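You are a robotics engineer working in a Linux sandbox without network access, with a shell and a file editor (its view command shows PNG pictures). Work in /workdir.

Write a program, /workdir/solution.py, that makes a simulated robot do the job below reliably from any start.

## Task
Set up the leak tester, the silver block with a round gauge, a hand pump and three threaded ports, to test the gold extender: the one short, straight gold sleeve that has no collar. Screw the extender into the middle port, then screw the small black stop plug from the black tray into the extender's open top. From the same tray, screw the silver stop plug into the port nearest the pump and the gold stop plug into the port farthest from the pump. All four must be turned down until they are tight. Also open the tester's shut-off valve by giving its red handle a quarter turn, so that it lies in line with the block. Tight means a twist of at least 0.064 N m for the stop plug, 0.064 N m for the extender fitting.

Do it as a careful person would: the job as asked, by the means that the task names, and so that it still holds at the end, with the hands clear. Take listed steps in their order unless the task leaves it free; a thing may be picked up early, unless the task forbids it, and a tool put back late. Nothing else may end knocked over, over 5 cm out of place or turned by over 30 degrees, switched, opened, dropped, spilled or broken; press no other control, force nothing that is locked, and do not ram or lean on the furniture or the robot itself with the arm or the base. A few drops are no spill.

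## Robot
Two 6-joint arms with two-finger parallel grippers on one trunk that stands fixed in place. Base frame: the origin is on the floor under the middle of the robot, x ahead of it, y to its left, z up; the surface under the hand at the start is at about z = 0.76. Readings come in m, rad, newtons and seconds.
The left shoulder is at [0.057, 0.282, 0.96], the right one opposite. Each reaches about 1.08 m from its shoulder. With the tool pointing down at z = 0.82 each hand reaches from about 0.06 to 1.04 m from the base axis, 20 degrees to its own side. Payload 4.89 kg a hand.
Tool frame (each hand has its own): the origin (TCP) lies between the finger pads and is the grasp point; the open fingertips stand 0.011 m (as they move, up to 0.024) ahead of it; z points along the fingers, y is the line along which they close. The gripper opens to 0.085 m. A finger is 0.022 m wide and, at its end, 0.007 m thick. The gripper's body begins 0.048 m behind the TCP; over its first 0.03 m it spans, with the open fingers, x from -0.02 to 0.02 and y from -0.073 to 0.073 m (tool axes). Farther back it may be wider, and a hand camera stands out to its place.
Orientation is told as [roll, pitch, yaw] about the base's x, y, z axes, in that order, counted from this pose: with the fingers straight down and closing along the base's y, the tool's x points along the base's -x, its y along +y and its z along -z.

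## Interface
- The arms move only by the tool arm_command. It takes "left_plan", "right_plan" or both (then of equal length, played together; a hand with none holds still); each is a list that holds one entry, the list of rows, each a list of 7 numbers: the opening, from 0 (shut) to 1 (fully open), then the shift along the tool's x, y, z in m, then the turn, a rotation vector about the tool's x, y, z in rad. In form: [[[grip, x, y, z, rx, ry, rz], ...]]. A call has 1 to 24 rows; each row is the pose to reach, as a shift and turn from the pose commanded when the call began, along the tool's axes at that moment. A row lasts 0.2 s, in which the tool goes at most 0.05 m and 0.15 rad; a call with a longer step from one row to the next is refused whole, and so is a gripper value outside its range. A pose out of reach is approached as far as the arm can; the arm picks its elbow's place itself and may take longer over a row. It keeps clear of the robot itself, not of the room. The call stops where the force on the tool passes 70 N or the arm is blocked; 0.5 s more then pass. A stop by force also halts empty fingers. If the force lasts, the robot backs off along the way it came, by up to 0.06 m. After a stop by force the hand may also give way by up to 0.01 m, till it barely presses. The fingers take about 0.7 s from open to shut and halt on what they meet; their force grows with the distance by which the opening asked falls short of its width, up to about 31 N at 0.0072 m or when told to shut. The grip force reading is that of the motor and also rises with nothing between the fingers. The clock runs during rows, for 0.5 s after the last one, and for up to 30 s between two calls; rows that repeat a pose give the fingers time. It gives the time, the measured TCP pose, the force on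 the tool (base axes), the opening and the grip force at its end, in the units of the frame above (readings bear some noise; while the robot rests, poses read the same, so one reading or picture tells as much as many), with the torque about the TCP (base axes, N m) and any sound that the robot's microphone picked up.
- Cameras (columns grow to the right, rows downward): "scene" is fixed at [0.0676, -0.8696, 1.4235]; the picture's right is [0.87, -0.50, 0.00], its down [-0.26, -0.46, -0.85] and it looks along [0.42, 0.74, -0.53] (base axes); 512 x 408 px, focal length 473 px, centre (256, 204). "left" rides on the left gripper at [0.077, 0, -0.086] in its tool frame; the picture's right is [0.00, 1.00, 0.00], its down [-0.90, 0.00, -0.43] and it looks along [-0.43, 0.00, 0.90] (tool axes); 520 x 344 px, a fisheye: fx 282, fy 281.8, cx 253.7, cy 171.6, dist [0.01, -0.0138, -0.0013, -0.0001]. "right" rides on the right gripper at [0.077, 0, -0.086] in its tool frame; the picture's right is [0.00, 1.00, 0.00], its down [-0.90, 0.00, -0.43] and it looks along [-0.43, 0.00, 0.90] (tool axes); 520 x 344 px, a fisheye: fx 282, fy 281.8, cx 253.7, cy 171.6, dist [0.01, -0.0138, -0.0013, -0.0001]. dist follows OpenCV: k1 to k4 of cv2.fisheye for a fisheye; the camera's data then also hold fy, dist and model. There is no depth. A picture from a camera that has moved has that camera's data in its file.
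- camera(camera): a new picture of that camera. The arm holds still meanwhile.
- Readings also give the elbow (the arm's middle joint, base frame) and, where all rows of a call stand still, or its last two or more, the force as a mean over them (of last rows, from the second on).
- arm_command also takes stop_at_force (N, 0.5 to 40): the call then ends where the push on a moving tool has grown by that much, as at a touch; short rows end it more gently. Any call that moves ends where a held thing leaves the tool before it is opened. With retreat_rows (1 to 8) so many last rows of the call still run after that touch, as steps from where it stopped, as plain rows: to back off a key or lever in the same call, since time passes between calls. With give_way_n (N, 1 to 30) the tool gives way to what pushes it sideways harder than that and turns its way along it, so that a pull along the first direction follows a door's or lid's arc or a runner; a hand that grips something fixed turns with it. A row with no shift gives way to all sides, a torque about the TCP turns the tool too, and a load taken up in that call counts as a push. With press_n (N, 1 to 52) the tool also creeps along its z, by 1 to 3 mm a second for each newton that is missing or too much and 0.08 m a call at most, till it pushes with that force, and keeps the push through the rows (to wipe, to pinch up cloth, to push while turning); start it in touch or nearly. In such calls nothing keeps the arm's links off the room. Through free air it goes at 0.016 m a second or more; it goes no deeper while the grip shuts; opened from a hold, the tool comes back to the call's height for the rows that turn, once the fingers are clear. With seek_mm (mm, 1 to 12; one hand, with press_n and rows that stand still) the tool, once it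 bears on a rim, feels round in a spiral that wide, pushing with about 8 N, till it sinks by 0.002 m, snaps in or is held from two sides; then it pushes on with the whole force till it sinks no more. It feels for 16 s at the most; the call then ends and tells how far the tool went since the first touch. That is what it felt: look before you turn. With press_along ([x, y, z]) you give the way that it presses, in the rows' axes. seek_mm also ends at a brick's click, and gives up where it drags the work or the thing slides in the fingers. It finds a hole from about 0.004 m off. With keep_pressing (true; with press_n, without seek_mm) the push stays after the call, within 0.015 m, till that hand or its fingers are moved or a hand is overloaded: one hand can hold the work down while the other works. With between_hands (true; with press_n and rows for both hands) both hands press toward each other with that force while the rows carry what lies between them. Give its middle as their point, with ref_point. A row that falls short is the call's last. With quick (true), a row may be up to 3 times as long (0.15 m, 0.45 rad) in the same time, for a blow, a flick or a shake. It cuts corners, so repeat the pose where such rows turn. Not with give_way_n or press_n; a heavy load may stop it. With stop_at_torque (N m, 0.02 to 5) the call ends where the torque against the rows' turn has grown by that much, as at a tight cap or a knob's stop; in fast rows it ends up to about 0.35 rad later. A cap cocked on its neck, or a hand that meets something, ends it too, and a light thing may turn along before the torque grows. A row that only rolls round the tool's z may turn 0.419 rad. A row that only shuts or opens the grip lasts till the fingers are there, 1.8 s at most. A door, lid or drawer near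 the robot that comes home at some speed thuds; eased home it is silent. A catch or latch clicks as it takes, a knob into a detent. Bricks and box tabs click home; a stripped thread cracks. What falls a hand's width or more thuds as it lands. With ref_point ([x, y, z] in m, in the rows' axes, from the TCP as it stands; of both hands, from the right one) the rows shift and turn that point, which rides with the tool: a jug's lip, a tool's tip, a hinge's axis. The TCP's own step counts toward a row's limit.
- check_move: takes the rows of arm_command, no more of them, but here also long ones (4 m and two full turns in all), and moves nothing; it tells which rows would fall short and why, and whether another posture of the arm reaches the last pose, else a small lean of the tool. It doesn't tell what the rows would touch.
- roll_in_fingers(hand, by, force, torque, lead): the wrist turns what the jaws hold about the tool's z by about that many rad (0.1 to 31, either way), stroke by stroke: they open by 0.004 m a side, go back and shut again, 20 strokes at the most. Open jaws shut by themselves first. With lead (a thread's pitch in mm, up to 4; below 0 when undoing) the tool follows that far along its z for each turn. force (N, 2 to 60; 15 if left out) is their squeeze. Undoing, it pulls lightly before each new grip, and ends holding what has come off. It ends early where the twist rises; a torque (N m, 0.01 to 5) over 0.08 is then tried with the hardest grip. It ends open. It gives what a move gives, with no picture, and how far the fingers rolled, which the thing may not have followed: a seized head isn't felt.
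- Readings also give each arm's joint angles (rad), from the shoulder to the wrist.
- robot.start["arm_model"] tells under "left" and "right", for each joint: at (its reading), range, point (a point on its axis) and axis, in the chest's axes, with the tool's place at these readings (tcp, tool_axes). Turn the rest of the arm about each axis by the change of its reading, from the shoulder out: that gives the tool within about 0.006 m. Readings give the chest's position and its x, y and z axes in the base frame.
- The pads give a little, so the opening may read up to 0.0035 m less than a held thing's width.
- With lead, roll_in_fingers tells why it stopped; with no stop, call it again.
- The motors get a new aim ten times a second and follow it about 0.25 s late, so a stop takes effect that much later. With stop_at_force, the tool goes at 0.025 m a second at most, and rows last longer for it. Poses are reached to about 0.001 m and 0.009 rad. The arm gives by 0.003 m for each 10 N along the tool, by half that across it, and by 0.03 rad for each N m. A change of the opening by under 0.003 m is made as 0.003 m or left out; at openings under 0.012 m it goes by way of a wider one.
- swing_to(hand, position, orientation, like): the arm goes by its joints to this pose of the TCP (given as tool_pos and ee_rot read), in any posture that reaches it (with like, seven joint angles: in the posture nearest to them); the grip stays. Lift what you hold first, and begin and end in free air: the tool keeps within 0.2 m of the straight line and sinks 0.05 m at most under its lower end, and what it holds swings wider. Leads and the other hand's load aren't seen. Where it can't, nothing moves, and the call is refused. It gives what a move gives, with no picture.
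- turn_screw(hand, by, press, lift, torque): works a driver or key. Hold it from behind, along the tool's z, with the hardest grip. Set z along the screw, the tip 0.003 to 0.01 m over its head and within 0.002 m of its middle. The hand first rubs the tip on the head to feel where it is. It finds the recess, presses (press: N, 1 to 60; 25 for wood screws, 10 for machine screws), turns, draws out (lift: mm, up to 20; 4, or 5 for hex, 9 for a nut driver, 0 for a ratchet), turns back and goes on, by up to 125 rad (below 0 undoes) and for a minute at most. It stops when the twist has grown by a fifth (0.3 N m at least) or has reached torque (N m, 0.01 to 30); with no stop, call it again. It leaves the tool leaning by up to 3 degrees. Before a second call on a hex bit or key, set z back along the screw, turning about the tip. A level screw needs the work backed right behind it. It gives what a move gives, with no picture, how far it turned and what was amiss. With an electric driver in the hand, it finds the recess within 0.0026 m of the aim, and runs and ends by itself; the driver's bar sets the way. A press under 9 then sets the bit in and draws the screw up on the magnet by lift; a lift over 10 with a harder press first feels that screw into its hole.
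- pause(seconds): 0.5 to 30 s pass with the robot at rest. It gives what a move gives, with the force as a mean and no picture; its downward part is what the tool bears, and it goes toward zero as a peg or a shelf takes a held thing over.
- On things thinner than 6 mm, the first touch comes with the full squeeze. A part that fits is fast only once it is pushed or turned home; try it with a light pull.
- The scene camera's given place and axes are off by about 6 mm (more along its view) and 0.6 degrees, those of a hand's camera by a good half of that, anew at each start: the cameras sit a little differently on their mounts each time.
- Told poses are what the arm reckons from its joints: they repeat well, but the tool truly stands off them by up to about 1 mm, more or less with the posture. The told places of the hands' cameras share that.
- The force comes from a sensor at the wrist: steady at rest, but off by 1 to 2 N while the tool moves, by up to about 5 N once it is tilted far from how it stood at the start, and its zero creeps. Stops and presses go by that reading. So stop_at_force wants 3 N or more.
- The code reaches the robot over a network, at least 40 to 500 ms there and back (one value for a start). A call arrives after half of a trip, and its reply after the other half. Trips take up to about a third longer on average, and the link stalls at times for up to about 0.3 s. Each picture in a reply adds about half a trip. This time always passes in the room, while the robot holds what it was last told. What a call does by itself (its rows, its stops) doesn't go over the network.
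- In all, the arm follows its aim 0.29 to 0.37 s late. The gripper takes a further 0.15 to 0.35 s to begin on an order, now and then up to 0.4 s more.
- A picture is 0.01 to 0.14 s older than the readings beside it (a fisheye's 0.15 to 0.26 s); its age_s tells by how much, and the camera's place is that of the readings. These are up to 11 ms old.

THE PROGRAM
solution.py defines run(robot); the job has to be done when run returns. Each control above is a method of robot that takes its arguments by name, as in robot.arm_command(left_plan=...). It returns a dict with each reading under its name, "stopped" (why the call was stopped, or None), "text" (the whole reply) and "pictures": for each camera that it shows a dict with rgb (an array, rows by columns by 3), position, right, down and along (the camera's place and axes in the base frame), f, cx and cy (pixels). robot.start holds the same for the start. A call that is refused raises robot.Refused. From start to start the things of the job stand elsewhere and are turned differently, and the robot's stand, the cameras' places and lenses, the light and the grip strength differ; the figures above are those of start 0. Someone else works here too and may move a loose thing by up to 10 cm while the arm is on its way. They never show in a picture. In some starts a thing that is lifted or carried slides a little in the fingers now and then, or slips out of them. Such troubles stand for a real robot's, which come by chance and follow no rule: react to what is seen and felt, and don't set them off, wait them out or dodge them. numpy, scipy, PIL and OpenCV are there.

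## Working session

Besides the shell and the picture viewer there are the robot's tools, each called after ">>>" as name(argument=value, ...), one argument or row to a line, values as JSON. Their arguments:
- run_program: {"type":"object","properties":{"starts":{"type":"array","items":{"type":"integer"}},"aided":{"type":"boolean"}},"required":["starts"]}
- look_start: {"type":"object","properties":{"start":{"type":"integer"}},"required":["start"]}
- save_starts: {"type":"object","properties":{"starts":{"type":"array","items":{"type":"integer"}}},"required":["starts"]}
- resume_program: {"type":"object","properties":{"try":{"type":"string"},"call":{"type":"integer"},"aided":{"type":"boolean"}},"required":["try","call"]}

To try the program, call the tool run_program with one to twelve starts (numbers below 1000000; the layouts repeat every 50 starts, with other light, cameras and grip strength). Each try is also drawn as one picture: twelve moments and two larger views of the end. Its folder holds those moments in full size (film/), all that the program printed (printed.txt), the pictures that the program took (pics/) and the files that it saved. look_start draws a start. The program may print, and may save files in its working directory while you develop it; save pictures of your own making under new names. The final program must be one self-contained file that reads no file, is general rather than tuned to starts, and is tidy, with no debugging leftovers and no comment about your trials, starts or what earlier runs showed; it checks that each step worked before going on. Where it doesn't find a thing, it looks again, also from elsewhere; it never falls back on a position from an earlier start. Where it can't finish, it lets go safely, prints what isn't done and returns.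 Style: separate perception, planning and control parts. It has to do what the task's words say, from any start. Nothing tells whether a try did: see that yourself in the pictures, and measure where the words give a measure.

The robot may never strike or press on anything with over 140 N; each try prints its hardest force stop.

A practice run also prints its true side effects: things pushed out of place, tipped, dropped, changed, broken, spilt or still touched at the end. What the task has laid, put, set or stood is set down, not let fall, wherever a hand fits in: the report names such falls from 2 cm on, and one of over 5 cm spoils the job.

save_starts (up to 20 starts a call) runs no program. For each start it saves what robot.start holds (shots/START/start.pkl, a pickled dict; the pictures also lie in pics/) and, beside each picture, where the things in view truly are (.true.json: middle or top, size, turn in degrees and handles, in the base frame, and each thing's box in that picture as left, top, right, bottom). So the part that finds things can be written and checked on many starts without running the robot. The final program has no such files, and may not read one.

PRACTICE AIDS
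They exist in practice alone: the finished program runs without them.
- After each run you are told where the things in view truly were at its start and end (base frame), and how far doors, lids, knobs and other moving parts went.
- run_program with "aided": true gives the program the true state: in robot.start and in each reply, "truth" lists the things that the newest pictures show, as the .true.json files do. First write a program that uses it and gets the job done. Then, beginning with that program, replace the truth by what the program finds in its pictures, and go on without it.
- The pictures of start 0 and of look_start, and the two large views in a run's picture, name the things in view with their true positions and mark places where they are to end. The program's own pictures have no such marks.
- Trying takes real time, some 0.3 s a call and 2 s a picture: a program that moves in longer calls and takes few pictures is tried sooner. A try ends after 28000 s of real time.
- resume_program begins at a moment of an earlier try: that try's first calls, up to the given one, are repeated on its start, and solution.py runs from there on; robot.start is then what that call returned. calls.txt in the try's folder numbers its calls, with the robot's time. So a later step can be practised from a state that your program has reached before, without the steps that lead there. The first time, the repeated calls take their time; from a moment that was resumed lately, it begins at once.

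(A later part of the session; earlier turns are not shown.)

View /workdir/v/m.png

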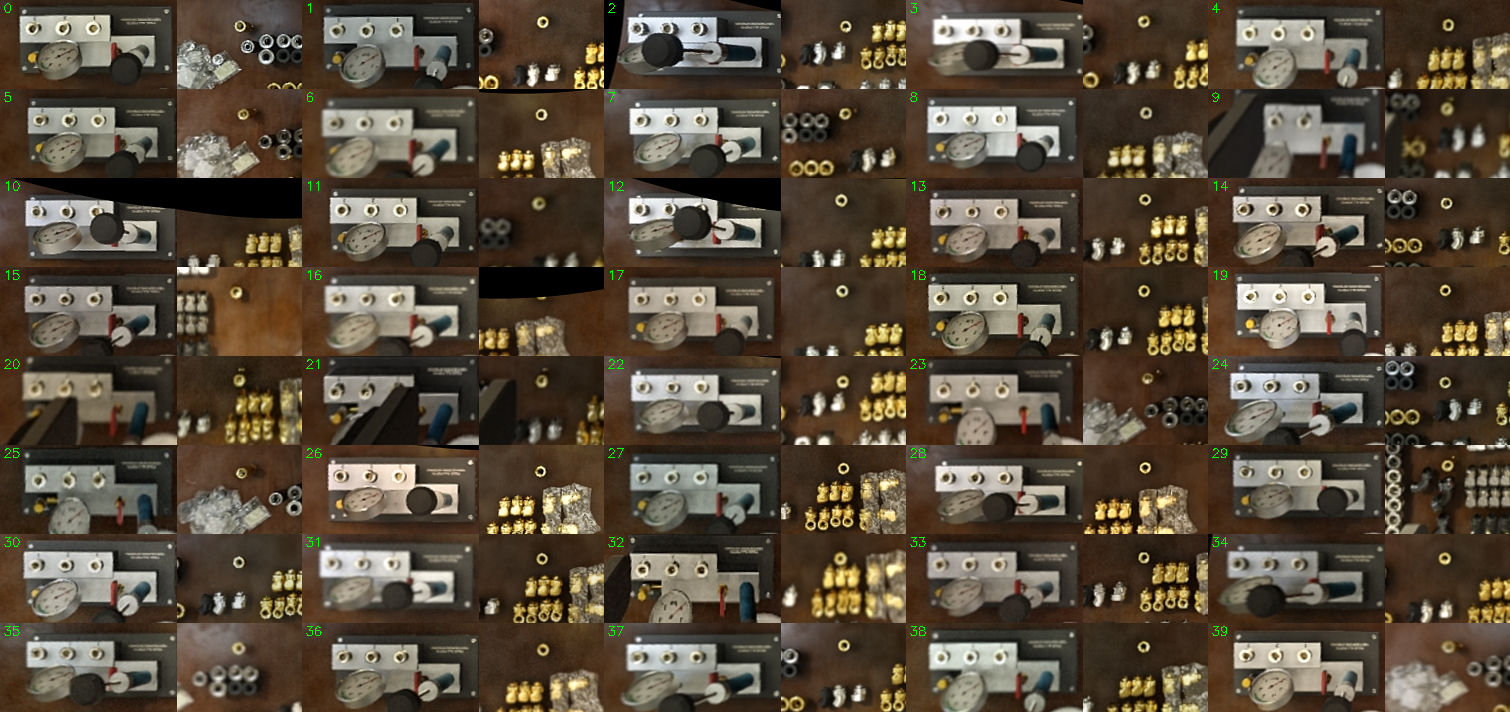

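>>> run_program(
  starts=[6,11,20,27,29,32,35,39],
  aided=true,
)

```text
start 6: the program ran to its end; ended at 59 s after 44 calls; force stops 0; side effects: none; picture: runs/012_start6/film.png
truly, at the start (base frame, m): second test port middle [0.545, 0.205, 0.796], turned -90.0 degrees; extender fitting middle [0.5, -0.085, 0.77], turned -78.0 degrees; first test port middle [0.545, 0.251, 0.796], turned -90.0 degrees; third test port middle [0.545, 0.159, 0.796], turned -90.0 degrees; shut-off valve middle [0.583, 0.285, 0.809], turned to 90.0 degrees (shut 0.0, open 90.0); air pump plunger middle [0.583, 0.323, 0.92], slid to -0.0 (shut 0.0, open 0.05); reservoir cap middle [0.78, 0.495, 0.946], turned -90.0 degrees; elbow fitting middle [0.619, -0.121, 0.77], turned -67.0 degrees; elbow fitting middle [0.62, -0.102, 0.77], turned -45.0 degrees; elbow fitting swivel middle [0.604, -0.121, 0.769], turned to 0.0 degrees (shut 0.0, open 360.0); elbow fitting middle [0.625, -0.142, 0.77], turned -56.0 degrees; elbow fitting swivel middle [0.604, -0.102, 0.769], turned to -0.0 degrees (shut 0.0, open 360.0); elbow fitting swivel middle [0.609, -0.141, 0.769], turned to 0.0 degrees (shut 0.0, open 360.0); elbow fitting middle [0.581, -0.125, 0.769], turned -90.0 degrees; elbow fitting middle [0.581, -0.106, 0.769], turned -90.0 degrees; poly bag middle [0.619, -0.064, 0.772], turned -91.0 degrees
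truly, at the end (base frame, m): second test port middle [0.545, 0.205, 0.796], turned -90.0 degrees; extender fitting middle [0.5, -0.085, 0.77], turned -78.0 degrees; first test port middle [0.545, 0.251, 0.796], turned -90.0 degrees; third test port middle [0.545, 0.159, 0.796], turned -90.0 degrees; shut-off valve middle [0.583, 0.285, 0.809], turned to 90.0 degrees (shut 0.0, open 90.0); stop plug middle [0.395, 0.14, 0.769], turned -9.0 degrees; stop plug middle [0.379, 0.12, 0.769], turned -72.0 degrees; plug tray middle [0.4, 0.1, 0.767], turned -90.0 degrees; stop plug middle [0.397, 0.061, 0.769], turned -37.0 degrees; pressure needle middle [0.578, 0.221, 0.834], turned to -0.0 degrees (shut 0.0, open 265.0); vent button middle [0.59, 0.157, 0.792], slid to -0.0 (shut 0.0, open 0.003); air pump plunger middle [0.583, 0.323, 0.92], slid to -0.0 (shut 0.0, open 0.05); poly bag middle [0.581, -0.018, 0.769], turned -90.0 degrees; poly bag middle [0.569, -0.068, 0.77], turned -90.0 degrees; poly bag middle [0.633, -0.023, 0.772], turned -90.0 degrees; elbow fitting swivel middle [0.566, -0.104, 0.769], turned to -0.0 degrees (shut 0.0, open 360.0)
truly, parts that move: shut-off valve turns from 0 (shut) to 90 (open) degrees: 90 at the start, 90 to 90 on the way, 90 at the end; air pump plunger slides from 0 (shut) to 50 (open) mm: -0 at the start, -0 to -0 on the way, -0 at the end; elbow fitting swivel turns from 0 (shut) to 360 (open) degrees: 0 at the start, 0 to 0 on the way, 0 at the end; elbow fitting swivel turns from 0 (shut) to 360 (open) degrees: -0 at the start, -0 to -0 on the way, -0 at the end; elbow fitting swivel turns from 0 (shut) to 360 (open) degrees: 0 at the start, 0 to 0 on the way, 0 at the end; vent button slides from 0 (shut) to 3 (open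) mm: -0 at the start, -0 to -0 on the way, -0 at the end; elbow fitting swivel turns from 0 (shut) to 360 (open) degrees: -0 at the start, -0 to -0 on the way, -0 at the end; elbow fitting swivel turns from 0 (shut) to 360 (open) degrees: -0 at the start, -0 to -0 on the way, -0 at the end

start 11: the program ran to its end; ended at 63 s after 44 calls; force stops 0; side effects: none; picture: runs/012_start11/film.png
truly, at the start (base frame, m): second test port middle [0.545, 0.205, 0.796], turned -90.0 degrees; extender fitting middle [0.508, -0.256, 0.77], turned 29.0 degrees; first test port middle [0.545, 0.251, 0.796], turned -90.0 degrees; third test port middle [0.545, 0.159, 0.796], turned -90.0 degrees; shut-off valve middle [0.583, 0.285, 0.809], turned to 90.0 degrees (shut 0.0, open 90.0); air pump plunger middle [0.583, 0.323, 0.92], slid to -0.0 (shut 0.0, open 0.05); reservoir cap middle [0.78, 0.495, 0.946], turned -90.0 degrees; bottle cap middle [0.84, 0.38, 0.943], turned -80.0 degrees; bottle cap middle [0.82, 0.285, 0.943], turned -102.0 degrees; funnel middle [0.705, 0.345, 0.822], turned -90.0 degrees; radiator middle [0.575, 0.494, 0.778], turned -87.0 degrees; coolant bottle middle [0.84, 0.38, 0.854], turned -80.0 degrees; distilled water bottle middle [0.82, 0.285, 0.854], turned -102.0 degrees; vent button middle [0.59, 0.157, 0.792], slid to -0.0 (shut 0.0, open 0.003); flow wheel middle [0.775, 0.595, 0.814], turned to 0.0 degrees (shut 0.0, open 360.0); poly bag middle [0.581, -0.018, 0.769], turned -90.0 degrees
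truly, at the end (base frame, m): second test port middle [0.545, 0.205, 0.796], turned -90.0 degrees; extender fitting middle [0.508, -0.256, 0.77], turned 29.0 degrees; first test port middle [0.545, 0.251, 0.796], turned -90.0 degrees; third test port middle [0.545, 0.159, 0.796], turned -90.0 degrees; shut-off valve middle [0.583, 0.285, 0.809], turned to 90.0 degrees (shut 0.0, open 90.0); stop plug middle [0.395, 0.14, 0.769], turned -9.0 degrees; stop plug middle [0.379, 0.12, 0.769], turned -72.0 degrees; plug tray middle [0.4, 0.1, 0.767], turned -90.0 degrees; stop plug middle [0.397, 0.061, 0.769], turned -37.0 degrees; pressure needle middle [0.578, 0.221, 0.834], turned to -0.0 degrees (shut 0.0, open 265.0); vent button middle [0.59, 0.157, 0.792], slid to -0.0 (shut 0.0, open 0.003); air pump plunger middle [0.583, 0.323, 0.92], slid to -0.0 (shut 0.0, open 0.05); poly bag middle [0.581, -0.018, 0.769], turned -90.0 degrees; poly bag middle [0.569, -0.068, 0.77], turned -90.0 degrees; poly bag middle [0.633, -0.023, 0.772], turned -90.0 degrees; elbow fitting swivel middle [0.566, -0.104, 0.769], turned to -0.0 degrees (shut 0.0, open 360.0)
truly, parts that move: shut-off valve turns from 0 (shut) to 90 (open) degrees: 90 at the start, 90 to 90 on the way, 90 at the end; air pump plunger slides from 0 (shut) to 50 (open) mm: -0 at the start, -0 to -0 on the way, -0 at the end; vent button slides from 0 (shut) to 3 (open) mm: -0 at the start, -0 to -0 on the way, -0 at the end; flow wheel turns from 0 (shut) to 360 (open) degrees: 0 at the start, 0 to 0 on the way, 0 at the end; angled fitting swivel turns from 0 (shut) to 360 (open) degrees: 0 at the start, 0 to 0 on the way, 0 at the end; angled fitting swivel turns from 0 (shut) to 360 (open) degrees: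 0 at the start, 0 to 0 on the way, 0 at the end; angled fitting swivel turns from 0 (shut) to 360 (open) degrees: 0 at the start, 0 to 0 on the way, 0 at the end; elbow fitting swivel turns from 0 (shut) to 360 (open) degrees: 0 at the start, 0 to 0 on the way, 0 at the end

start 20: the program ran to its end; ended at 69 s after 48 calls; force stops 0; side effects: none; picture: runs/012_start20/film.png
truly, at the start (base frame, m): second test port middle [0.745, 0.105, 0.796], turned -90.0 degrees; extender fitting middle [0.733, -0.248, 0.77], turned -43.0 degrees; first test port middle [0.745, 0.151, 0.796], turned -90.0 degrees; third test port middle [0.745, 0.059, 0.796], turned -90.0 degrees; shut-off valve middle [0.783, 0.185, 0.809], turned to 90.0 degrees (shut 0.0, open 90.0); air pump plunger middle [0.783, 0.223, 0.92], slid to -0.0 (shut 0.0, open 0.05); stop plug middle [0.597, -0.039, 0.769], turned -37.0 degrees; plug tray middle [0.6, 0.0, 0.767], turned -90.0 degrees; stop plug middle [0.579, 0.02, 0.769], turned -72.0 degrees; stop plug middle [0.595, 0.04, 0.769], turned -9.0 degrees; elbow fitting swivel middle [0.766, -0.204, 0.769], turned to -0.0 degrees (shut 0.0, open 360.0); poly bag middle [0.78, -0.118, 0.769], turned -90.0 degrees; elbow fitting swivel middle [0.766, -0.224, 0.769], turned to -0.0 degrees (shut 0.0, open 360.0); poly bag middle [0.769, -0.168, 0.77], turned -90.0 degrees; elbow fitting swivel middle [0.768, -0.244, 0.769], turned to -0.0 degrees (shut 0.0, open 360.0); radiator middle [0.775, 0.394, 0.778], turned -87.0 degrees
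truly, at the end (base frame, m): second test port middle [0.745, 0.105, 0.796], turned -90.0 degrees; extender fitting middle [0.733, -0.248, 0.77], turned -43.0 degrees; first test port middle [0.745, 0.151, 0.796], turned -90.0 degrees; third test port middle [0.745, 0.059, 0.796], turned -90.0 degrees; shut-off valve middle [0.783, 0.185, 0.809], turned to 90.0 degrees (shut 0.0, open 90.0); stop plug middle [0.595, 0.04, 0.769], turned -9.0 degrees; stop plug middle [0.579, 0.02, 0.769], turned -72.0 degrees; plug tray middle [0.6, 0.0, 0.767], turned -90.0 degrees; stop plug middle [0.597, -0.039, 0.769], turned -37.0 degrees; pressure needle middle [0.778, 0.121, 0.834], turned to -0.0 degrees (shut 0.0, open 265.0); vent button middle [0.79, 0.057, 0.792], slid to -0.0 (shut 0.0, open 0.003); air pump plunger middle [0.783, 0.223, 0.92], slid to -0.0 (shut 0.0, open 0.05); poly bag middle [0.78, -0.118, 0.769], turned -90.0 degrees; poly bag middle [0.769, -0.168, 0.77], turned -90.0 degrees; poly bag middle [0.833, -0.123, 0.772], turned -90.0 degrees; elbow fitting swivel middle [0.766, -0.204, 0.769], turned to -0.0 degrees (shut 0.0, open 360.0)
truly, parts that move: shut-off valve turns from 0 (shut) to 90 (open) degrees: 90 at the start, 90 to 90 on the way, 90 at the end; air pump plunger slides from 0 (shut) to 50 (open) mm: -0 at the start, -0 to -0 on the way, -0 at the end; elbow fitting swivel turns from 0 (shut) to 360 (open) degrees: -0 at the start, -0 to -0 on the way, -0 at the end; elbow fitting swivel turns from 0 (shut) to 360 (open) degrees: -0 at the start, -0 to -0 on the way, -0 at the end; elbow fitting swivel turns from 0 (shut) to 360 (open) degrees: -0 at the start, -0 to -0 on the way, -0 at the end; elbow fitting swivel turns from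 0 (shut) to 360 (open) degrees: 0 at the start, 0 to 0 on the way, 0 at the end; elbow fitting swivel turns from 0 (shut) to 360 (open) degrees: 0 at the start, 0 to 0 on the way, 0 at the end; elbow fitting swivel turns from 0 (shut) to 360 (open) degrees: 0 at the start, 0 to 0 on the way, 0 at the end

start 27: the program ran to its end; ended at 62 s after 44 calls; force stops 0; side effects: none; picture: runs/012_start27/film.png
truly, at the start (base frame, m): second test port middle [0.545, 0.155, 0.796], turned -90.0 degrees; extender fitting middle [0.535, -0.16, 0.77], turned 73.0 degrees; first test port middle [0.545, 0.201, 0.796], turned -90.0 degrees; third test port middle [0.545, 0.109, 0.796], turned -90.0 degrees; shut-off valve middle [0.583, 0.235, 0.809], turned to 90.0 degrees (shut 0.0, open 90.0); air pump plunger middle [0.583, 0.273, 0.92], slid to -0.0 (shut 0.0, open 0.05); poly bag middle [0.619, -0.114, 0.772], turned -91.0 degrees; poly bag middle [0.633, -0.073, 0.772], turned -90.0 degrees; poly bag middle [0.569, -0.118, 0.77], turned -90.0 degrees; elbow fitting swivel middle [0.604, -0.152, 0.769], turned to -0.0 degrees (shut 0.0, open 360.0); elbow fitting middle [0.619, -0.152, 0.77], turned -45.0 degrees; elbow fitting middle [0.581, -0.156, 0.769], turned -90.0 degrees; elbow fitting swivel middle [0.566, -0.154, 0.769], turned to -0.0 degrees (shut 0.0, open 360.0); elbow fitting swivel middle [0.604, -0.171, 0.769], turned to 0.0 degrees (shut 0.0, open 360.0); elbow fitting middle [0.619, -0.171, 0.77], turned -67.0 degrees; elbow fitting swivel middle [0.566, -0.174, 0.769], turned to -0.0 degrees (shut 0.0, open 360.0)
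truly, at the end (base frame, m): second test port middle [0.545, 0.155, 0.796], turned -90.0 degrees; extender fitting middle [0.535, -0.16, 0.77], turned 73.0 degrees; first test port middle [0.545, 0.201, 0.796], turned -90.0 degrees; third test port middle [0.545, 0.109, 0.796], turned -90.0 degrees; shut-off valve middle [0.583, 0.235, 0.809], turned to 90.0 degrees (shut 0.0, open 90.0); stop plug middle [0.395, 0.09, 0.769], turned -9.0 degrees; stop plug middle [0.379, 0.07, 0.769], turned -72.0 degrees; plug tray middle [0.4, 0.05, 0.767], turned -90.0 degrees; stop plug middle [0.397, 0.011, 0.769], turned -37.0 degrees; pressure needle middle [0.578, 0.171, 0.834], turned to -0.0 degrees (shut 0.0, open 265.0); vent button middle [0.59, 0.107, 0.792], slid to -0.0 (shut 0.0, open 0.003); air pump plunger middle [0.583, 0.273, 0.92], slid to -0.0 (shut 0.0, open 0.05); poly bag middle [0.58, -0.068, 0.769], turned -90.0 degrees; poly bag middle [0.569, -0.118, 0.77], turned -90.0 degrees; poly bag middle [0.633, -0.073, 0.772], turned -90.0 degrees; elbow fitting swivel middle [0.566, -0.154, 0.769], turned to -0.0 degrees (shut 0.0, open 360.0)
truly, parts that move: shut-off valve turns from 0 (shut) to 90 (open) degrees: 90 at the start, 90 to 90 on the way, 90 at the end; air pump plunger slides from 0 (shut) to 50 (open) mm: -0 at the start, -0 to -0 on the way, -0 at the end; elbow fitting swivel turns from 0 (shut) to 360 (open) degrees: -0 at the start, -0 to -0 on the way, -0 at the end; elbow fitting swivel turns from 0 (shut) to 360 (open) degrees: -0 at the start, -0 to -0 on the way, -0 at the end; elbow fitting swivel turns from 0 (shut) to 360 (open) degrees: 0 at the start, 0 to 0 on the way, 0 at the end; elbow fitting swivel turns from 0 (shut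) to 360 (open) degrees: -0 at the start, -0 to -0 on the way, -0 at the end; elbow fitting swivel turns from 0 (shut) to 360 (open) degrees: -0 at the start, -0 to -0 on the way, -0 at the end; vent button slides from 0 (shut) to 3 (open) mm: -0 at the start, -0 to -0 on the way, -0 at the end

start 29: the program ran to its end; ended at 67 s after 44 calls; force stops 0; side effects: none; picture: runs/012_start29/film.png
truly, at the start (base frame, m): second test port middle [0.495, 0.155, 0.796], turned -90.0 degrees; extender fitting middle [0.665, -0.269, 0.77], turned 80.0 degrees; first test port middle [0.495, 0.201, 0.796], turned -90.0 degrees; third test port middle [0.495, 0.109, 0.796], turned -90.0 degrees; shut-off valve middle [0.533, 0.235, 0.809], turned to 90.0 degrees (shut 0.0, open 90.0); air pump plunger middle [0.533, 0.273, 0.92], slid to -0.0 (shut 0.0, open 0.05); reservoir cap middle [0.73, 0.445, 0.946], turned -90.0 degrees; bottle cap middle [0.79, 0.33, 0.943], turned -80.0 degrees; bottle cap middle [0.77, 0.235, 0.943], turned -102.0 degrees; poly bag middle [0.583, -0.073, 0.772], turned -90.0 degrees; poly bag middle [0.569, -0.114, 0.772], turned -91.0 degrees; elbow fitting middle [0.57, -0.152, 0.77], turned -45.0 degrees; elbow fitting swivel middle [0.554, -0.152, 0.769], turned to -0.0 degrees (shut 0.0, open 360.0); poly bag middle [0.519, -0.118, 0.77], turned -90.0 degrees; elbow fitting middle [0.531, -0.155, 0.769], turned -90.0 degrees; elbow fitting middle [0.57, -0.171, 0.77], turned -67.0 degrees
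truly, at the end (base frame, m): second test port middle [0.495, 0.155, 0.796], turned -90.0 degrees; extender fitting middle [0.665, -0.269, 0.77], turned 80.0 degrees; first test port middle [0.495, 0.201, 0.796], turned -90.0 degrees; third test port middle [0.495, 0.109, 0.796], turned -90.0 degrees; shut-off valve middle [0.533, 0.235, 0.809], turned to 90.0 degrees (shut 0.0, open 90.0); stop plug middle [0.345, 0.09, 0.769], turned -9.0 degrees; stop plug middle [0.329, 0.07, 0.769], turned -72.0 degrees; plug tray middle [0.35, 0.05, 0.767], turned -90.0 degrees; stop plug middle [0.347, 0.011, 0.769], turned -37.0 degrees; pressure needle middle [0.528, 0.171, 0.834], turned to -0.0 degrees (shut 0.0, open 265.0); vent button middle [0.54, 0.107, 0.792], slid to -0.0 (shut 0.0, open 0.003); air pump plunger middle [0.533, 0.273, 0.92], slid to -0.0 (shut 0.0, open 0.05); poly bag middle [0.531, -0.068, 0.769], turned -90.0 degrees; poly bag middle [0.519, -0.118, 0.77], turned -90.0 degrees; poly bag middle [0.583, -0.073, 0.772], turned -90.0 degrees; zip bag middle [0.517, -0.542, 0.766], turned -91.0 degrees
truly, parts that move: shut-off valve turns from 0 (shut) to 90 (open) degrees: 90 at the start, 90 to 90 on the way, 90 at the end; air pump plunger slides from 0 (shut) to 50 (open) mm: -0 at the start, -0 to -0 on the way, -0 at the end; elbow fitting swivel turns from 0 (shut) to 360 (open) degrees: -0 at the start, -0 to -0 on the way, -0 at the end; elbow fitting swivel turns from 0 (shut) to 360 (open) degrees: -0 at the start, -0 to -0 on the way, -0 at the end; elbow fitting swivel turns from 0 (shut) to 360 (open) degrees: -0 at the start, -0 to -0 on the way, -0 at the end; offset fitting swivel turns from 0 (shut) to 360 (open) degrees: 0 at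 the start, 0 to 0 on the way, 0 at the end; vent button slides from 0 (shut) to 3 (open) mm: -0 at the start, -0 to -0 on the way, -0 at the end; elbow fitting swivel turns from 0 (shut) to 360 (open) degrees: 0 at the start, 0 to 0 on the way, 0 at the end

start 32: the program ran to its end; ended at 68 s after 48 calls; force stops 0; side effects: none; picture: runs/012_start32/film.png
truly, at the start (base frame, m): second test port middle [0.695, 0.155, 0.796], turned -90.0 degrees; extender fitting middle [0.692, -0.176, 0.77], turned 33.0 degrees; first test port middle [0.695, 0.201, 0.796], turned -90.0 degrees; third test port middle [0.695, 0.109, 0.796], turned -90.0 degrees; shut-off valve middle [0.733, 0.235, 0.809], turned to 90.0 degrees (shut 0.0, open 90.0); air pump plunger middle [0.733, 0.273, 0.92], slid to -0.0 (shut 0.0, open 0.05); stop plug middle [0.545, 0.09, 0.769], turned -9.0 degrees; stop plug middle [0.529, 0.07, 0.769], turned -72.0 degrees; plug tray middle [0.55, 0.05, 0.767], turned -90.0 degrees; stop plug middle [0.547, 0.011, 0.769], turned -37.0 degrees; vent button middle [0.74, 0.107, 0.792], slid to -0.0 (shut 0.0, open 0.003); elbow fitting swivel middle [0.716, -0.154, 0.769], turned to -0.0 degrees (shut 0.0, open 360.0); elbow fitting swivel middle [0.716, -0.174, 0.769], turned to -0.0 degrees (shut 0.0, open 360.0); elbow fitting swivel middle [0.718, -0.194, 0.769], turned to -0.0 degrees (shut 0.0, open 360.0); poly bag middle [0.719, -0.118, 0.77], turned -90.0 degrees; poly bag middle [0.731, -0.068, 0.769], turned -90.0 degrees
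truly, at the end (base frame, m): second test port middle [0.695, 0.155, 0.796], turned -90.0 degrees; extender fitting middle [0.692, -0.176, 0.77], turned 33.0 degrees; first test port middle [0.695, 0.201, 0.796], turned -90.0 degrees; third test port middle [0.695, 0.109, 0.796], turned -90.0 degrees; shut-off valve middle [0.733, 0.235, 0.809], turned to 90.0 degrees (shut 0.0, open 90.0); stop plug middle [0.545, 0.09, 0.769], turned -9.0 degrees; stop plug middle [0.529, 0.07, 0.769], turned -72.0 degrees; plug tray middle [0.55, 0.05, 0.767], turned -90.0 degrees; stop plug middle [0.547, 0.011, 0.769], turned -37.0 degrees; pressure needle middle [0.728, 0.171, 0.834], turned to -0.0 degrees (shut 0.0, open 265.0); vent button middle [0.74, 0.107, 0.792], slid to -0.0 (shut 0.0, open 0.003); air pump plunger middle [0.733, 0.273, 0.92], slid to -0.0 (shut 0.0, open 0.05); poly bag middle [0.731, -0.068, 0.769], turned -90.0 degrees; poly bag middle [0.719, -0.118, 0.77], turned -90.0 degrees; poly bag middle [0.783, -0.073, 0.772], turned -90.0 degrees; elbow fitting swivel middle [0.716, -0.154, 0.769], turned to -0.0 degrees (shut 0.0, open 360.0)
truly, parts that move: shut-off valve turns from 0 (shut) to 90 (open) degrees: 90 at the start, 90 to 90 on the way, 90 at the end; air pump plunger slides from 0 (shut) to 50 (open) mm: -0 at the start, -0 to -0 on the way, -0 at the end; vent button slides from 0 (shut) to 3 (open) mm: -0 at the start, -0 to -0 on the way, -0 at the end; elbow fitting swivel turns from 0 (shut) to 360 (open) degrees: -0 at the start, -0 to -0 on the way, -0 at the end; elbow fitting swivel turns from 0 (shut) to 360 (open) degrees: -0 at the start, -0 to -0 on the way, -0 at the end; elbow fitting swivel turns from 0 (shut) to 360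 (open) degrees: -0 at the start, -0 to -0 on the way, -0 at the end; offset fitting swivel turns from 0 (shut) to 360 (open) degrees: 0 at the start, 0 to 0 on the way, 0 at the end; elbow fitting swivel turns from 0 (shut) to 360 (open) degrees: 0 at the start, 0 to 0 on the way, 0 at the end

start 35: the program ran to its end; ended at 60 s after 44 calls; force stops 0; side effects: none; picture: runs/012_start35/film.png
truly, at the start (base frame, m): second test port middle [0.495, 0.155, 0.796], turned -90.0 degrees; extender fitting middle [0.454, -0.383, 0.77], turned -170.0 degrees; first test port middle [0.495, 0.201, 0.796], turned -90.0 degrees; third test port middle [0.495, 0.109, 0.796], turned -90.0 degrees; shut-off valve middle [0.533, 0.235, 0.809], turned to 90.0 degrees (shut 0.0, open 90.0); reservoir cap middle [0.73, 0.445, 0.946], turned -90.0 degrees; air pump plunger middle [0.533, 0.273, 0.92], slid to -0.0 (shut 0.0, open 0.05); bottle cap middle [0.79, 0.33, 0.943], turned -80.0 degrees; radiator middle [0.525, 0.445, 0.778], turned -87.0 degrees; bottle cap middle [0.77, 0.235, 0.943], turned -102.0 degrees; flow wheel middle [0.725, 0.545, 0.814], turned to 0.0 degrees (shut 0.0, open 360.0); funnel middle [0.655, 0.295, 0.822], turned -90.0 degrees; coolant bottle middle [0.79, 0.33, 0.854], turned -80.0 degrees; cleaning cloth middle [0.584, 0.603, 0.763], its own corners [[0.518, 0.669, 0.761], [0.517, 0.663, 0.763], [0.521, 0.664, 0.764], [0.525, 0.668, 0.766]], 26% lying open; radiator fan middle [0.802, 0.6, 0.85], turned to 0.0 degrees (shut 0.0, open 360.0); poly bag middle [0.583, -0.073, 0.772], turned -90.0 degrees
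truly, at the end (base frame, m): second test port middle [0.495, 0.155, 0.796], turned -90.0 degrees; extender fitting middle [0.454, -0.383, 0.77], turned -170.0 degrees; first test port middle [0.495, 0.201, 0.796], turned -90.0 degrees; third test port middle [0.495, 0.109, 0.796], turned -90.0 degrees; shut-off valve middle [0.533, 0.235, 0.809], turned to 90.0 degrees (shut 0.0, open 90.0); stop plug middle [0.345, 0.09, 0.769], turned -9.0 degrees; stop plug middle [0.329, 0.07, 0.769], turned -72.0 degrees; plug tray middle [0.35, 0.05, 0.767], turned -90.0 degrees; stop plug middle [0.347, 0.011, 0.769], turned -37.0 degrees; pressure needle middle [0.528, 0.171, 0.834], turned to -0.0 degrees (shut 0.0, open 265.0); vent button middle [0.54, 0.107, 0.792], slid to -0.0 (shut 0.0, open 0.003); air pump plunger middle [0.533, 0.273, 0.92], slid to -0.0 (shut 0.0, open 0.05); poly bag middle [0.531, -0.068, 0.769], turned -90.0 degrees; poly bag middle [0.519, -0.118, 0.77], turned -90.0 degrees; poly bag middle [0.583, -0.073, 0.772], turned -90.0 degrees; zip bag middle [0.517, -0.542, 0.766], turned -91.0 degrees
truly, parts that move: shut-off valve turns from 0 (shut) to 90 (open) degrees: 90 at the start, 90 to 90 on the way, 90 at the end; air pump plunger slides from 0 (shut) to 50 (open) mm: -0 at the start, -0 to -0 on the way, -0 at the end; flow wheel turns from 0 (shut) to 360 (open) degrees: 0 at the start, 0 to 0 on the way, 0 at the end; radiator fan turns from 0 (shut) to 360 (open) degrees: 0 at the start, 0 to 0 on the way, 0 at the end; elbow fitting swivel turns from 0 (shut) to 360 (open) degrees: -0 at the start, -0 to -0 on the way, -0 at the end; elbow fitting swivel turns from 0 (shut) to 360 (open) degrees: -0 at the start, -0 to -0 on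 the way, -0 at the end; offset fitting swivel turns from 0 (shut) to 360 (open) degrees: 0 at the start, 0 to 0 on the way, 0 at the end; vent button slides from 0 (shut) to 3 (open) mm: -0 at the start, -0 to -0 on the way, -0 at the end

start 39: the program ran to its end; ended at 63 s after 44 calls; force stops 0; side effects: none; picture: runs/012_start39/film.png
truly, at the start (base frame, m): second test port middle [0.495, 0.105, 0.796], turned -90.0 degrees; extender fitting middle [0.468, -0.537, 0.77], turned -88.0 degrees; first test port middle [0.495, 0.151, 0.796], turned -90.0 degrees; third test port middle [0.495, 0.059, 0.796], turned -90.0 degrees; shut-off valve middle [0.533, 0.185, 0.809], turned to 90.0 degrees (shut 0.0, open 90.0); air pump plunger middle [0.533, 0.223, 0.92], slid to -0.0 (shut 0.0, open 0.05); reservoir cap middle [0.73, 0.395, 0.946], turned -90.0 degrees; bottle cap middle [0.77, 0.185, 0.943], turned -102.0 degrees; bottle cap middle [0.79, 0.28, 0.943], turned -80.0 degrees; poly bag middle [0.569, -0.164, 0.772], turned -91.0 degrees; poly bag middle [0.583, -0.123, 0.772], turned -90.0 degrees; elbow fitting swivel middle [0.516, -0.204, 0.769], turned to -0.0 degrees (shut 0.0, open 360.0); elbow fitting swivel middle [0.554, -0.202, 0.769], turned to -0.0 degrees (shut 0.0, open 360.0); elbow fitting middle [0.531, -0.206, 0.769], turned -90.0 degrees; poly bag middle [0.519, -0.168, 0.77], turned -90.0 degrees; elbow fitting middle [0.569, -0.202, 0.77], turned -45.0 degrees
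truly, at the end (base frame, m): second test port middle [0.495, 0.105, 0.796], turned -90.0 degrees; extender fitting middle [0.468, -0.537, 0.77], turned -88.0 degrees; first test port middle [0.495, 0.151, 0.796], turned -90.0 degrees; third test port middle [0.495, 0.059, 0.796], turned -90.0 degrees; shut-off valve middle [0.533, 0.185, 0.809], turned to 90.0 degrees (shut 0.0, open 90.0); stop plug middle [0.345, 0.04, 0.769], turned -9.0 degrees; stop plug middle [0.329, 0.02, 0.769], turned -72.0 degrees; plug tray middle [0.35, 0.0, 0.767], turned -90.0 degrees; stop plug middle [0.347, -0.039, 0.769], turned -37.0 degrees; pressure needle middle [0.528, 0.121, 0.834], turned to -0.0 degrees (shut 0.0, open 265.0); vent button middle [0.54, 0.057, 0.792], slid to -0.0 (shut 0.0, open 0.003); air pump plunger middle [0.533, 0.223, 0.92], slid to -0.0 (shut 0.0, open 0.05); poly bag middle [0.53, -0.118, 0.769], turned -90.0 degrees; poly bag middle [0.519, -0.168, 0.77], turned -90.0 degrees; poly bag middle [0.583, -0.123, 0.772], turned -90.0 degrees; zip bag middle [0.517, -0.592, 0.766], turned -91.0 degrees
truly, parts that move: shut-off valve turns from 0 (shut) to 90 (open) degrees: 90 at the start, 90 to 90 on the way, 90 at the end; air pump plunger slides from 0 (shut) to 50 (open) mm: -0 at the start, -0 to -0 on the way, -0 at the end; elbow fitting swivel turns from 0 (shut) to 360 (open) degrees: -0 at the start, -0 to -0 on the way, -0 at the end; elbow fitting swivel turns from 0 (shut) to 360 (open) degrees: -0 at the start, -0 to -0 on the way, -0 at the end; elbow fitting swivel turns from 0 (shut) to 360 (open) degrees: -0 at the start, -0 to -0 on the way, -0 at the end; elbow fitting swivel turns from 0 (shut) to 360 (open) degrees: -0 at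 the start, -0 to -0 on the way, -0 at the end; elbow fitting swivel turns from 0 (shut) to 360 (open) degrees: 0 at the start, 0 to 0 on the way, 0 at the end; elbow fitting swivel turns from 0 (shut) to 360 (open) degrees: 0 at the start, 0 to 0 on the way, 0 at the end
```

```bash
cd /workdir && ls && cat dev/base.py && cat dev/cam.py && cat dev/mont.py && cat tl.py
```

```text
dev
pics
runs
shots
solution.py
start0
tl.py
v
import numpy as np, cv2, pickle
from scipy.spatial.transform import Rotation as Rot
DOWN = np.diag([-1.0, 1.0, -1.0])
def ori(yaw=0.0, pitch=0.0, roll=0.0):
    return Rot.from_euler('xyz', [roll, pitch, yaw]).as_matrix() @ DOWN
class Arm:
    def __init__(s, robot, side):
        s.robot, s.side, s.r = robot, side, robot.start
        s.grip = min(1.0, s.r[side + '_width'] / 0.085)
        if s.r[side + '_finger_force'] > 8: s.grip = 0.0
        s.shots = []
        s.cp = s.pos; e = np.array(s.r[side + '_ee_rot']); e[abs(e) < 0.012] = 0; s.cR = Rot.from_euler('xyz', e).as_matrix() @ DOWN
        s.watch = ['extender fitting']
    @property
    def pos(s): return np.array(s.r[s.side + '_tool_pos'])
    @property
    def R(s): return Rot.from_euler('xyz', s.r[s.side + '_ee_rot']).as_matrix() @ DOWN
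    def send(s, rows, **kw):
        s.r = s.robot.arm_command(**{s.side + '_plan': [[[float(x) for x in r] for r in rows]]}, **kw)
        s.grip = rows[-1][0]
        s.cp = s.cp + s.cR @ np.array(rows[-1][1:4]); s.cR = s.cR @ Rot.from_rotvec(rows[-1][4:7]).as_matrix()
        if s.r['stopped'] or 'press_n' in kw:
            s.cp[2] = s.pos[2] - 0.0003 * s.r[s.side + '_force'][2]
        if s.r['stopped'] and 'stop_at_torque' in kw: s.cR = ori(s.r[s.side + '_ee_rot'][2])
        return s.r
    def show(s, tag=''):
        k = s.side
        tr = [(t['centre'], t.get('yaw', t.get('now')), t.get('tilt'), t.get('foot_top_z')) for t in s.r.get('truth') or [] if t['name'] in s.watch and np.linalg.norm(np.array(t['centre'][:2]) - s.pos[:2]) < 0.06]
        print(tag, 't', s.r['time'], 'p', s.r[k+'_tool_pos'], 'r', s.r[k+'_ee_rot'], 'F', s.r[k+'_force'], 'Tz', s.r[k+'_wrist_torque'][2], 'w', s.r[k+'_width'], s.r[k+'_finger_force'], *tr,
              *[l for l in s.r['text'].split('\n') if not l.startswith(('left_', 'right_', 'time', 'chest', 'truth')) and 'joints allow' not in l])
    def move(s, pos, R=None, grip=None, step=0.04, turn=0.14, hold=0, **kw):
        R = s.cR if R is None else R
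        g = s.grip if grip is None else grip
        while True:
            d = s.cR.T @ (np.array(pos) - s.cp)
            w = Rot.from_matrix(s.cR.T @ R).as_rotvec()
            n = int(max(1, np.ceil(np.linalg.norm(d) / step), np.ceil(np.linalg.norm(w) / turn)))
            rows = [[g, *(d * min(i, n) / n), *(w * min(i, n) / n)] for i in range(1, min(n + hold, 24) + 1)]
            s.send(rows, **kw)
            if n <= 24 or s.r['stopped']: return s.r
    def setgrip(s, width):
        return s.send([[min(1, width / 0.085), 0, 0, 0, 0, 0, 0]])
    def rest(s, t=0.5):
        s.r = s.robot.pause(seconds=t)
    def shot(s, tag, cam=None):
        r = s.robot.camera(camera=cam or s.side)
        p = dict(r['pictures'][cam or s.side]); p['tag'] = tag
        p['tcp'] = s.pos; p['R'] = s.R; p['width'] = s.r[s.side + '_width']; p['truth'] = r.get('truth'); p['text'] = r['text']
        s.shots.append(p)
        return p
    def save(s, name):
        pickle.dump(s.shots, open(name, 'wb'))
import numpy as np, cv2, pickle
from scipy.spatial.transform import Rotation as Rot
class View:
    def __init__(s,p,fix=np.zeros(6)):
        s.p=p; s.rgb=p['rgb']
        A=np.stack([p['right'],p['down'],p['along']],1)
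        u,_,vt=np.linalg.svd(A); A=u@vt
        s.A=A@Rot.from_rotvec(fix[3:6]).as_matrix(); s.o=np.array(p['position'])+A@fix[:3]
        s.f=np.array([p['f'],p.get('fy',p['f'])]); s.c=np.array([p['cx'],p['cy']]); s.k=p.get('dist'); s.fish=p.get('model')=='fisheye'
    def project(s,X):
        c=(np.asarray(X)-s.o)@s.A
        if not s.fish: return c[...,:2]/c[...,2:]*s.f+s.c
        r=np.hypot(c[...,0],c[...,1])+1e-12; t=np.arctan2(r,c[...,2]); t2=t*t; k=s.k
        td=t*(1+t2*(k[0]+t2*(k[1]+t2*(k[2]+t2*k[3]))))
        return c[...,:2]*(td/r)[...,None]*s.f+s.c
    def ray(s,uv):
        m=(np.asarray(uv,float)-s.c)/s.f
        if not s.fish:
            d=np.concatenate([m,np.ones_like(m[...,:1])],-1); d/=np.linalg.norm(d,axis=-1,keepdims=True); return d@s.A.T
        td=np.linalg.norm(m,axis=-1)+1e-12; t=td.copy(); k=s.k
        for _ in range(8):
            t2=t*t; t=td/(1+t2*(k[0]+t2*(k[1]+t2*(k[2]+t2*k[3]))))
        return np.concatenate([m*(np.sin(t)/td)[...,None],np.cos(t)[...,None]],-1)@s.A.T
    def plane(s,uv,z):
        d=s.ray(uv); return s.o+d*((z-s.o[2])/d[...,2])[...,None]
    def top(s,centre,z,half,res):
        hx,hy=(half,half) if np.isscalar(half) else half
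        gx=np.arange(-round(hx/res),round(hx/res)+1)*res; gy=np.arange(-round(hy/res),round(hy/res)+1)*res
        X=np.stack(np.broadcast_arrays(centre[0]+gx[:,None],centre[1]+gy[None,:],z),-1)
        return cv2.remap(s.rgb,s.project(X).astype(np.float32),None,cv2.INTER_CUBIC)
def tri(os,ds):
    M=np.zeros((3,3));b=np.zeros(3)
    for o,d in zip(os,ds):
        P=np.eye(3)-np.outer(d,d); M+=P; b+=P@o
    return np.linalg.solve(M,b)
import sys,pickle,numpy as np,cv2
def mont(imgs,out,cols=3,scale=1,labels=None):
    ims=[]
    for i,im in enumerate(imgs):
        im=cv2.resize(np.ascontiguousarray(im),None,fx=scale,fy=scale,interpolation=cv2.INTER_CUBIC if scale>1 else cv2.INTER_AREA)
        if im.ndim==2: im=cv2.cvtColor(im,cv2.COLOR_GRAY2RGB)
        if labels: cv2.putText(im,str(labels[i]),(3,12),0,0.42,(0,255,0),1)
        ims.append(im)
    h=max(i.shape[0] for i in ims); w=max(i.shape[1] for i in ims)
    rows=-(-len(ims)//cols)
    W=np.zeros((rows*h,cols*w,3),np.uint8)
    for i,im in enumerate(ims): W[i//cols*h:i//cols*h+im.shape[0],i%cols*w:i%cols*w+im.shape[1]]=im
    cv2.imwrite(out,W[...,::-1])
if __name__=='__main__':
    S=pickle.load(open(sys.argv[1],'rb')); tags=sys.argv[2].split(',')
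    sel=[p for p in S if p['tag'] in tags or tags==['all']]
    crop=eval(sys.argv[5]) if len(sys.argv)>5 else None
    mont([p['rgb'] if crop is None else p['rgb'][crop[1]:crop[3],crop[0]:crop[2]] for p in sel],'v/m.png',int(sys.argv[3]),float(sys.argv[4]),[p['tag'] for p in sel])
import json,pickle,numpy as np
def truth(s):
    out={}
    for c in ['scene','right','left']:
        d=json.load(open(f'shots/{s}/pics/000_{c}.true.json'))
        for t in d['things']:
            out.setdefault(t['name'],[])
            if not any(u['centre']==t['centre'] for u in out[t['name']]): out[t['name']].append(t)
    return out
def start(s): return pickle.load(open(f'shots/{s}/start.pkl','rb'))
```

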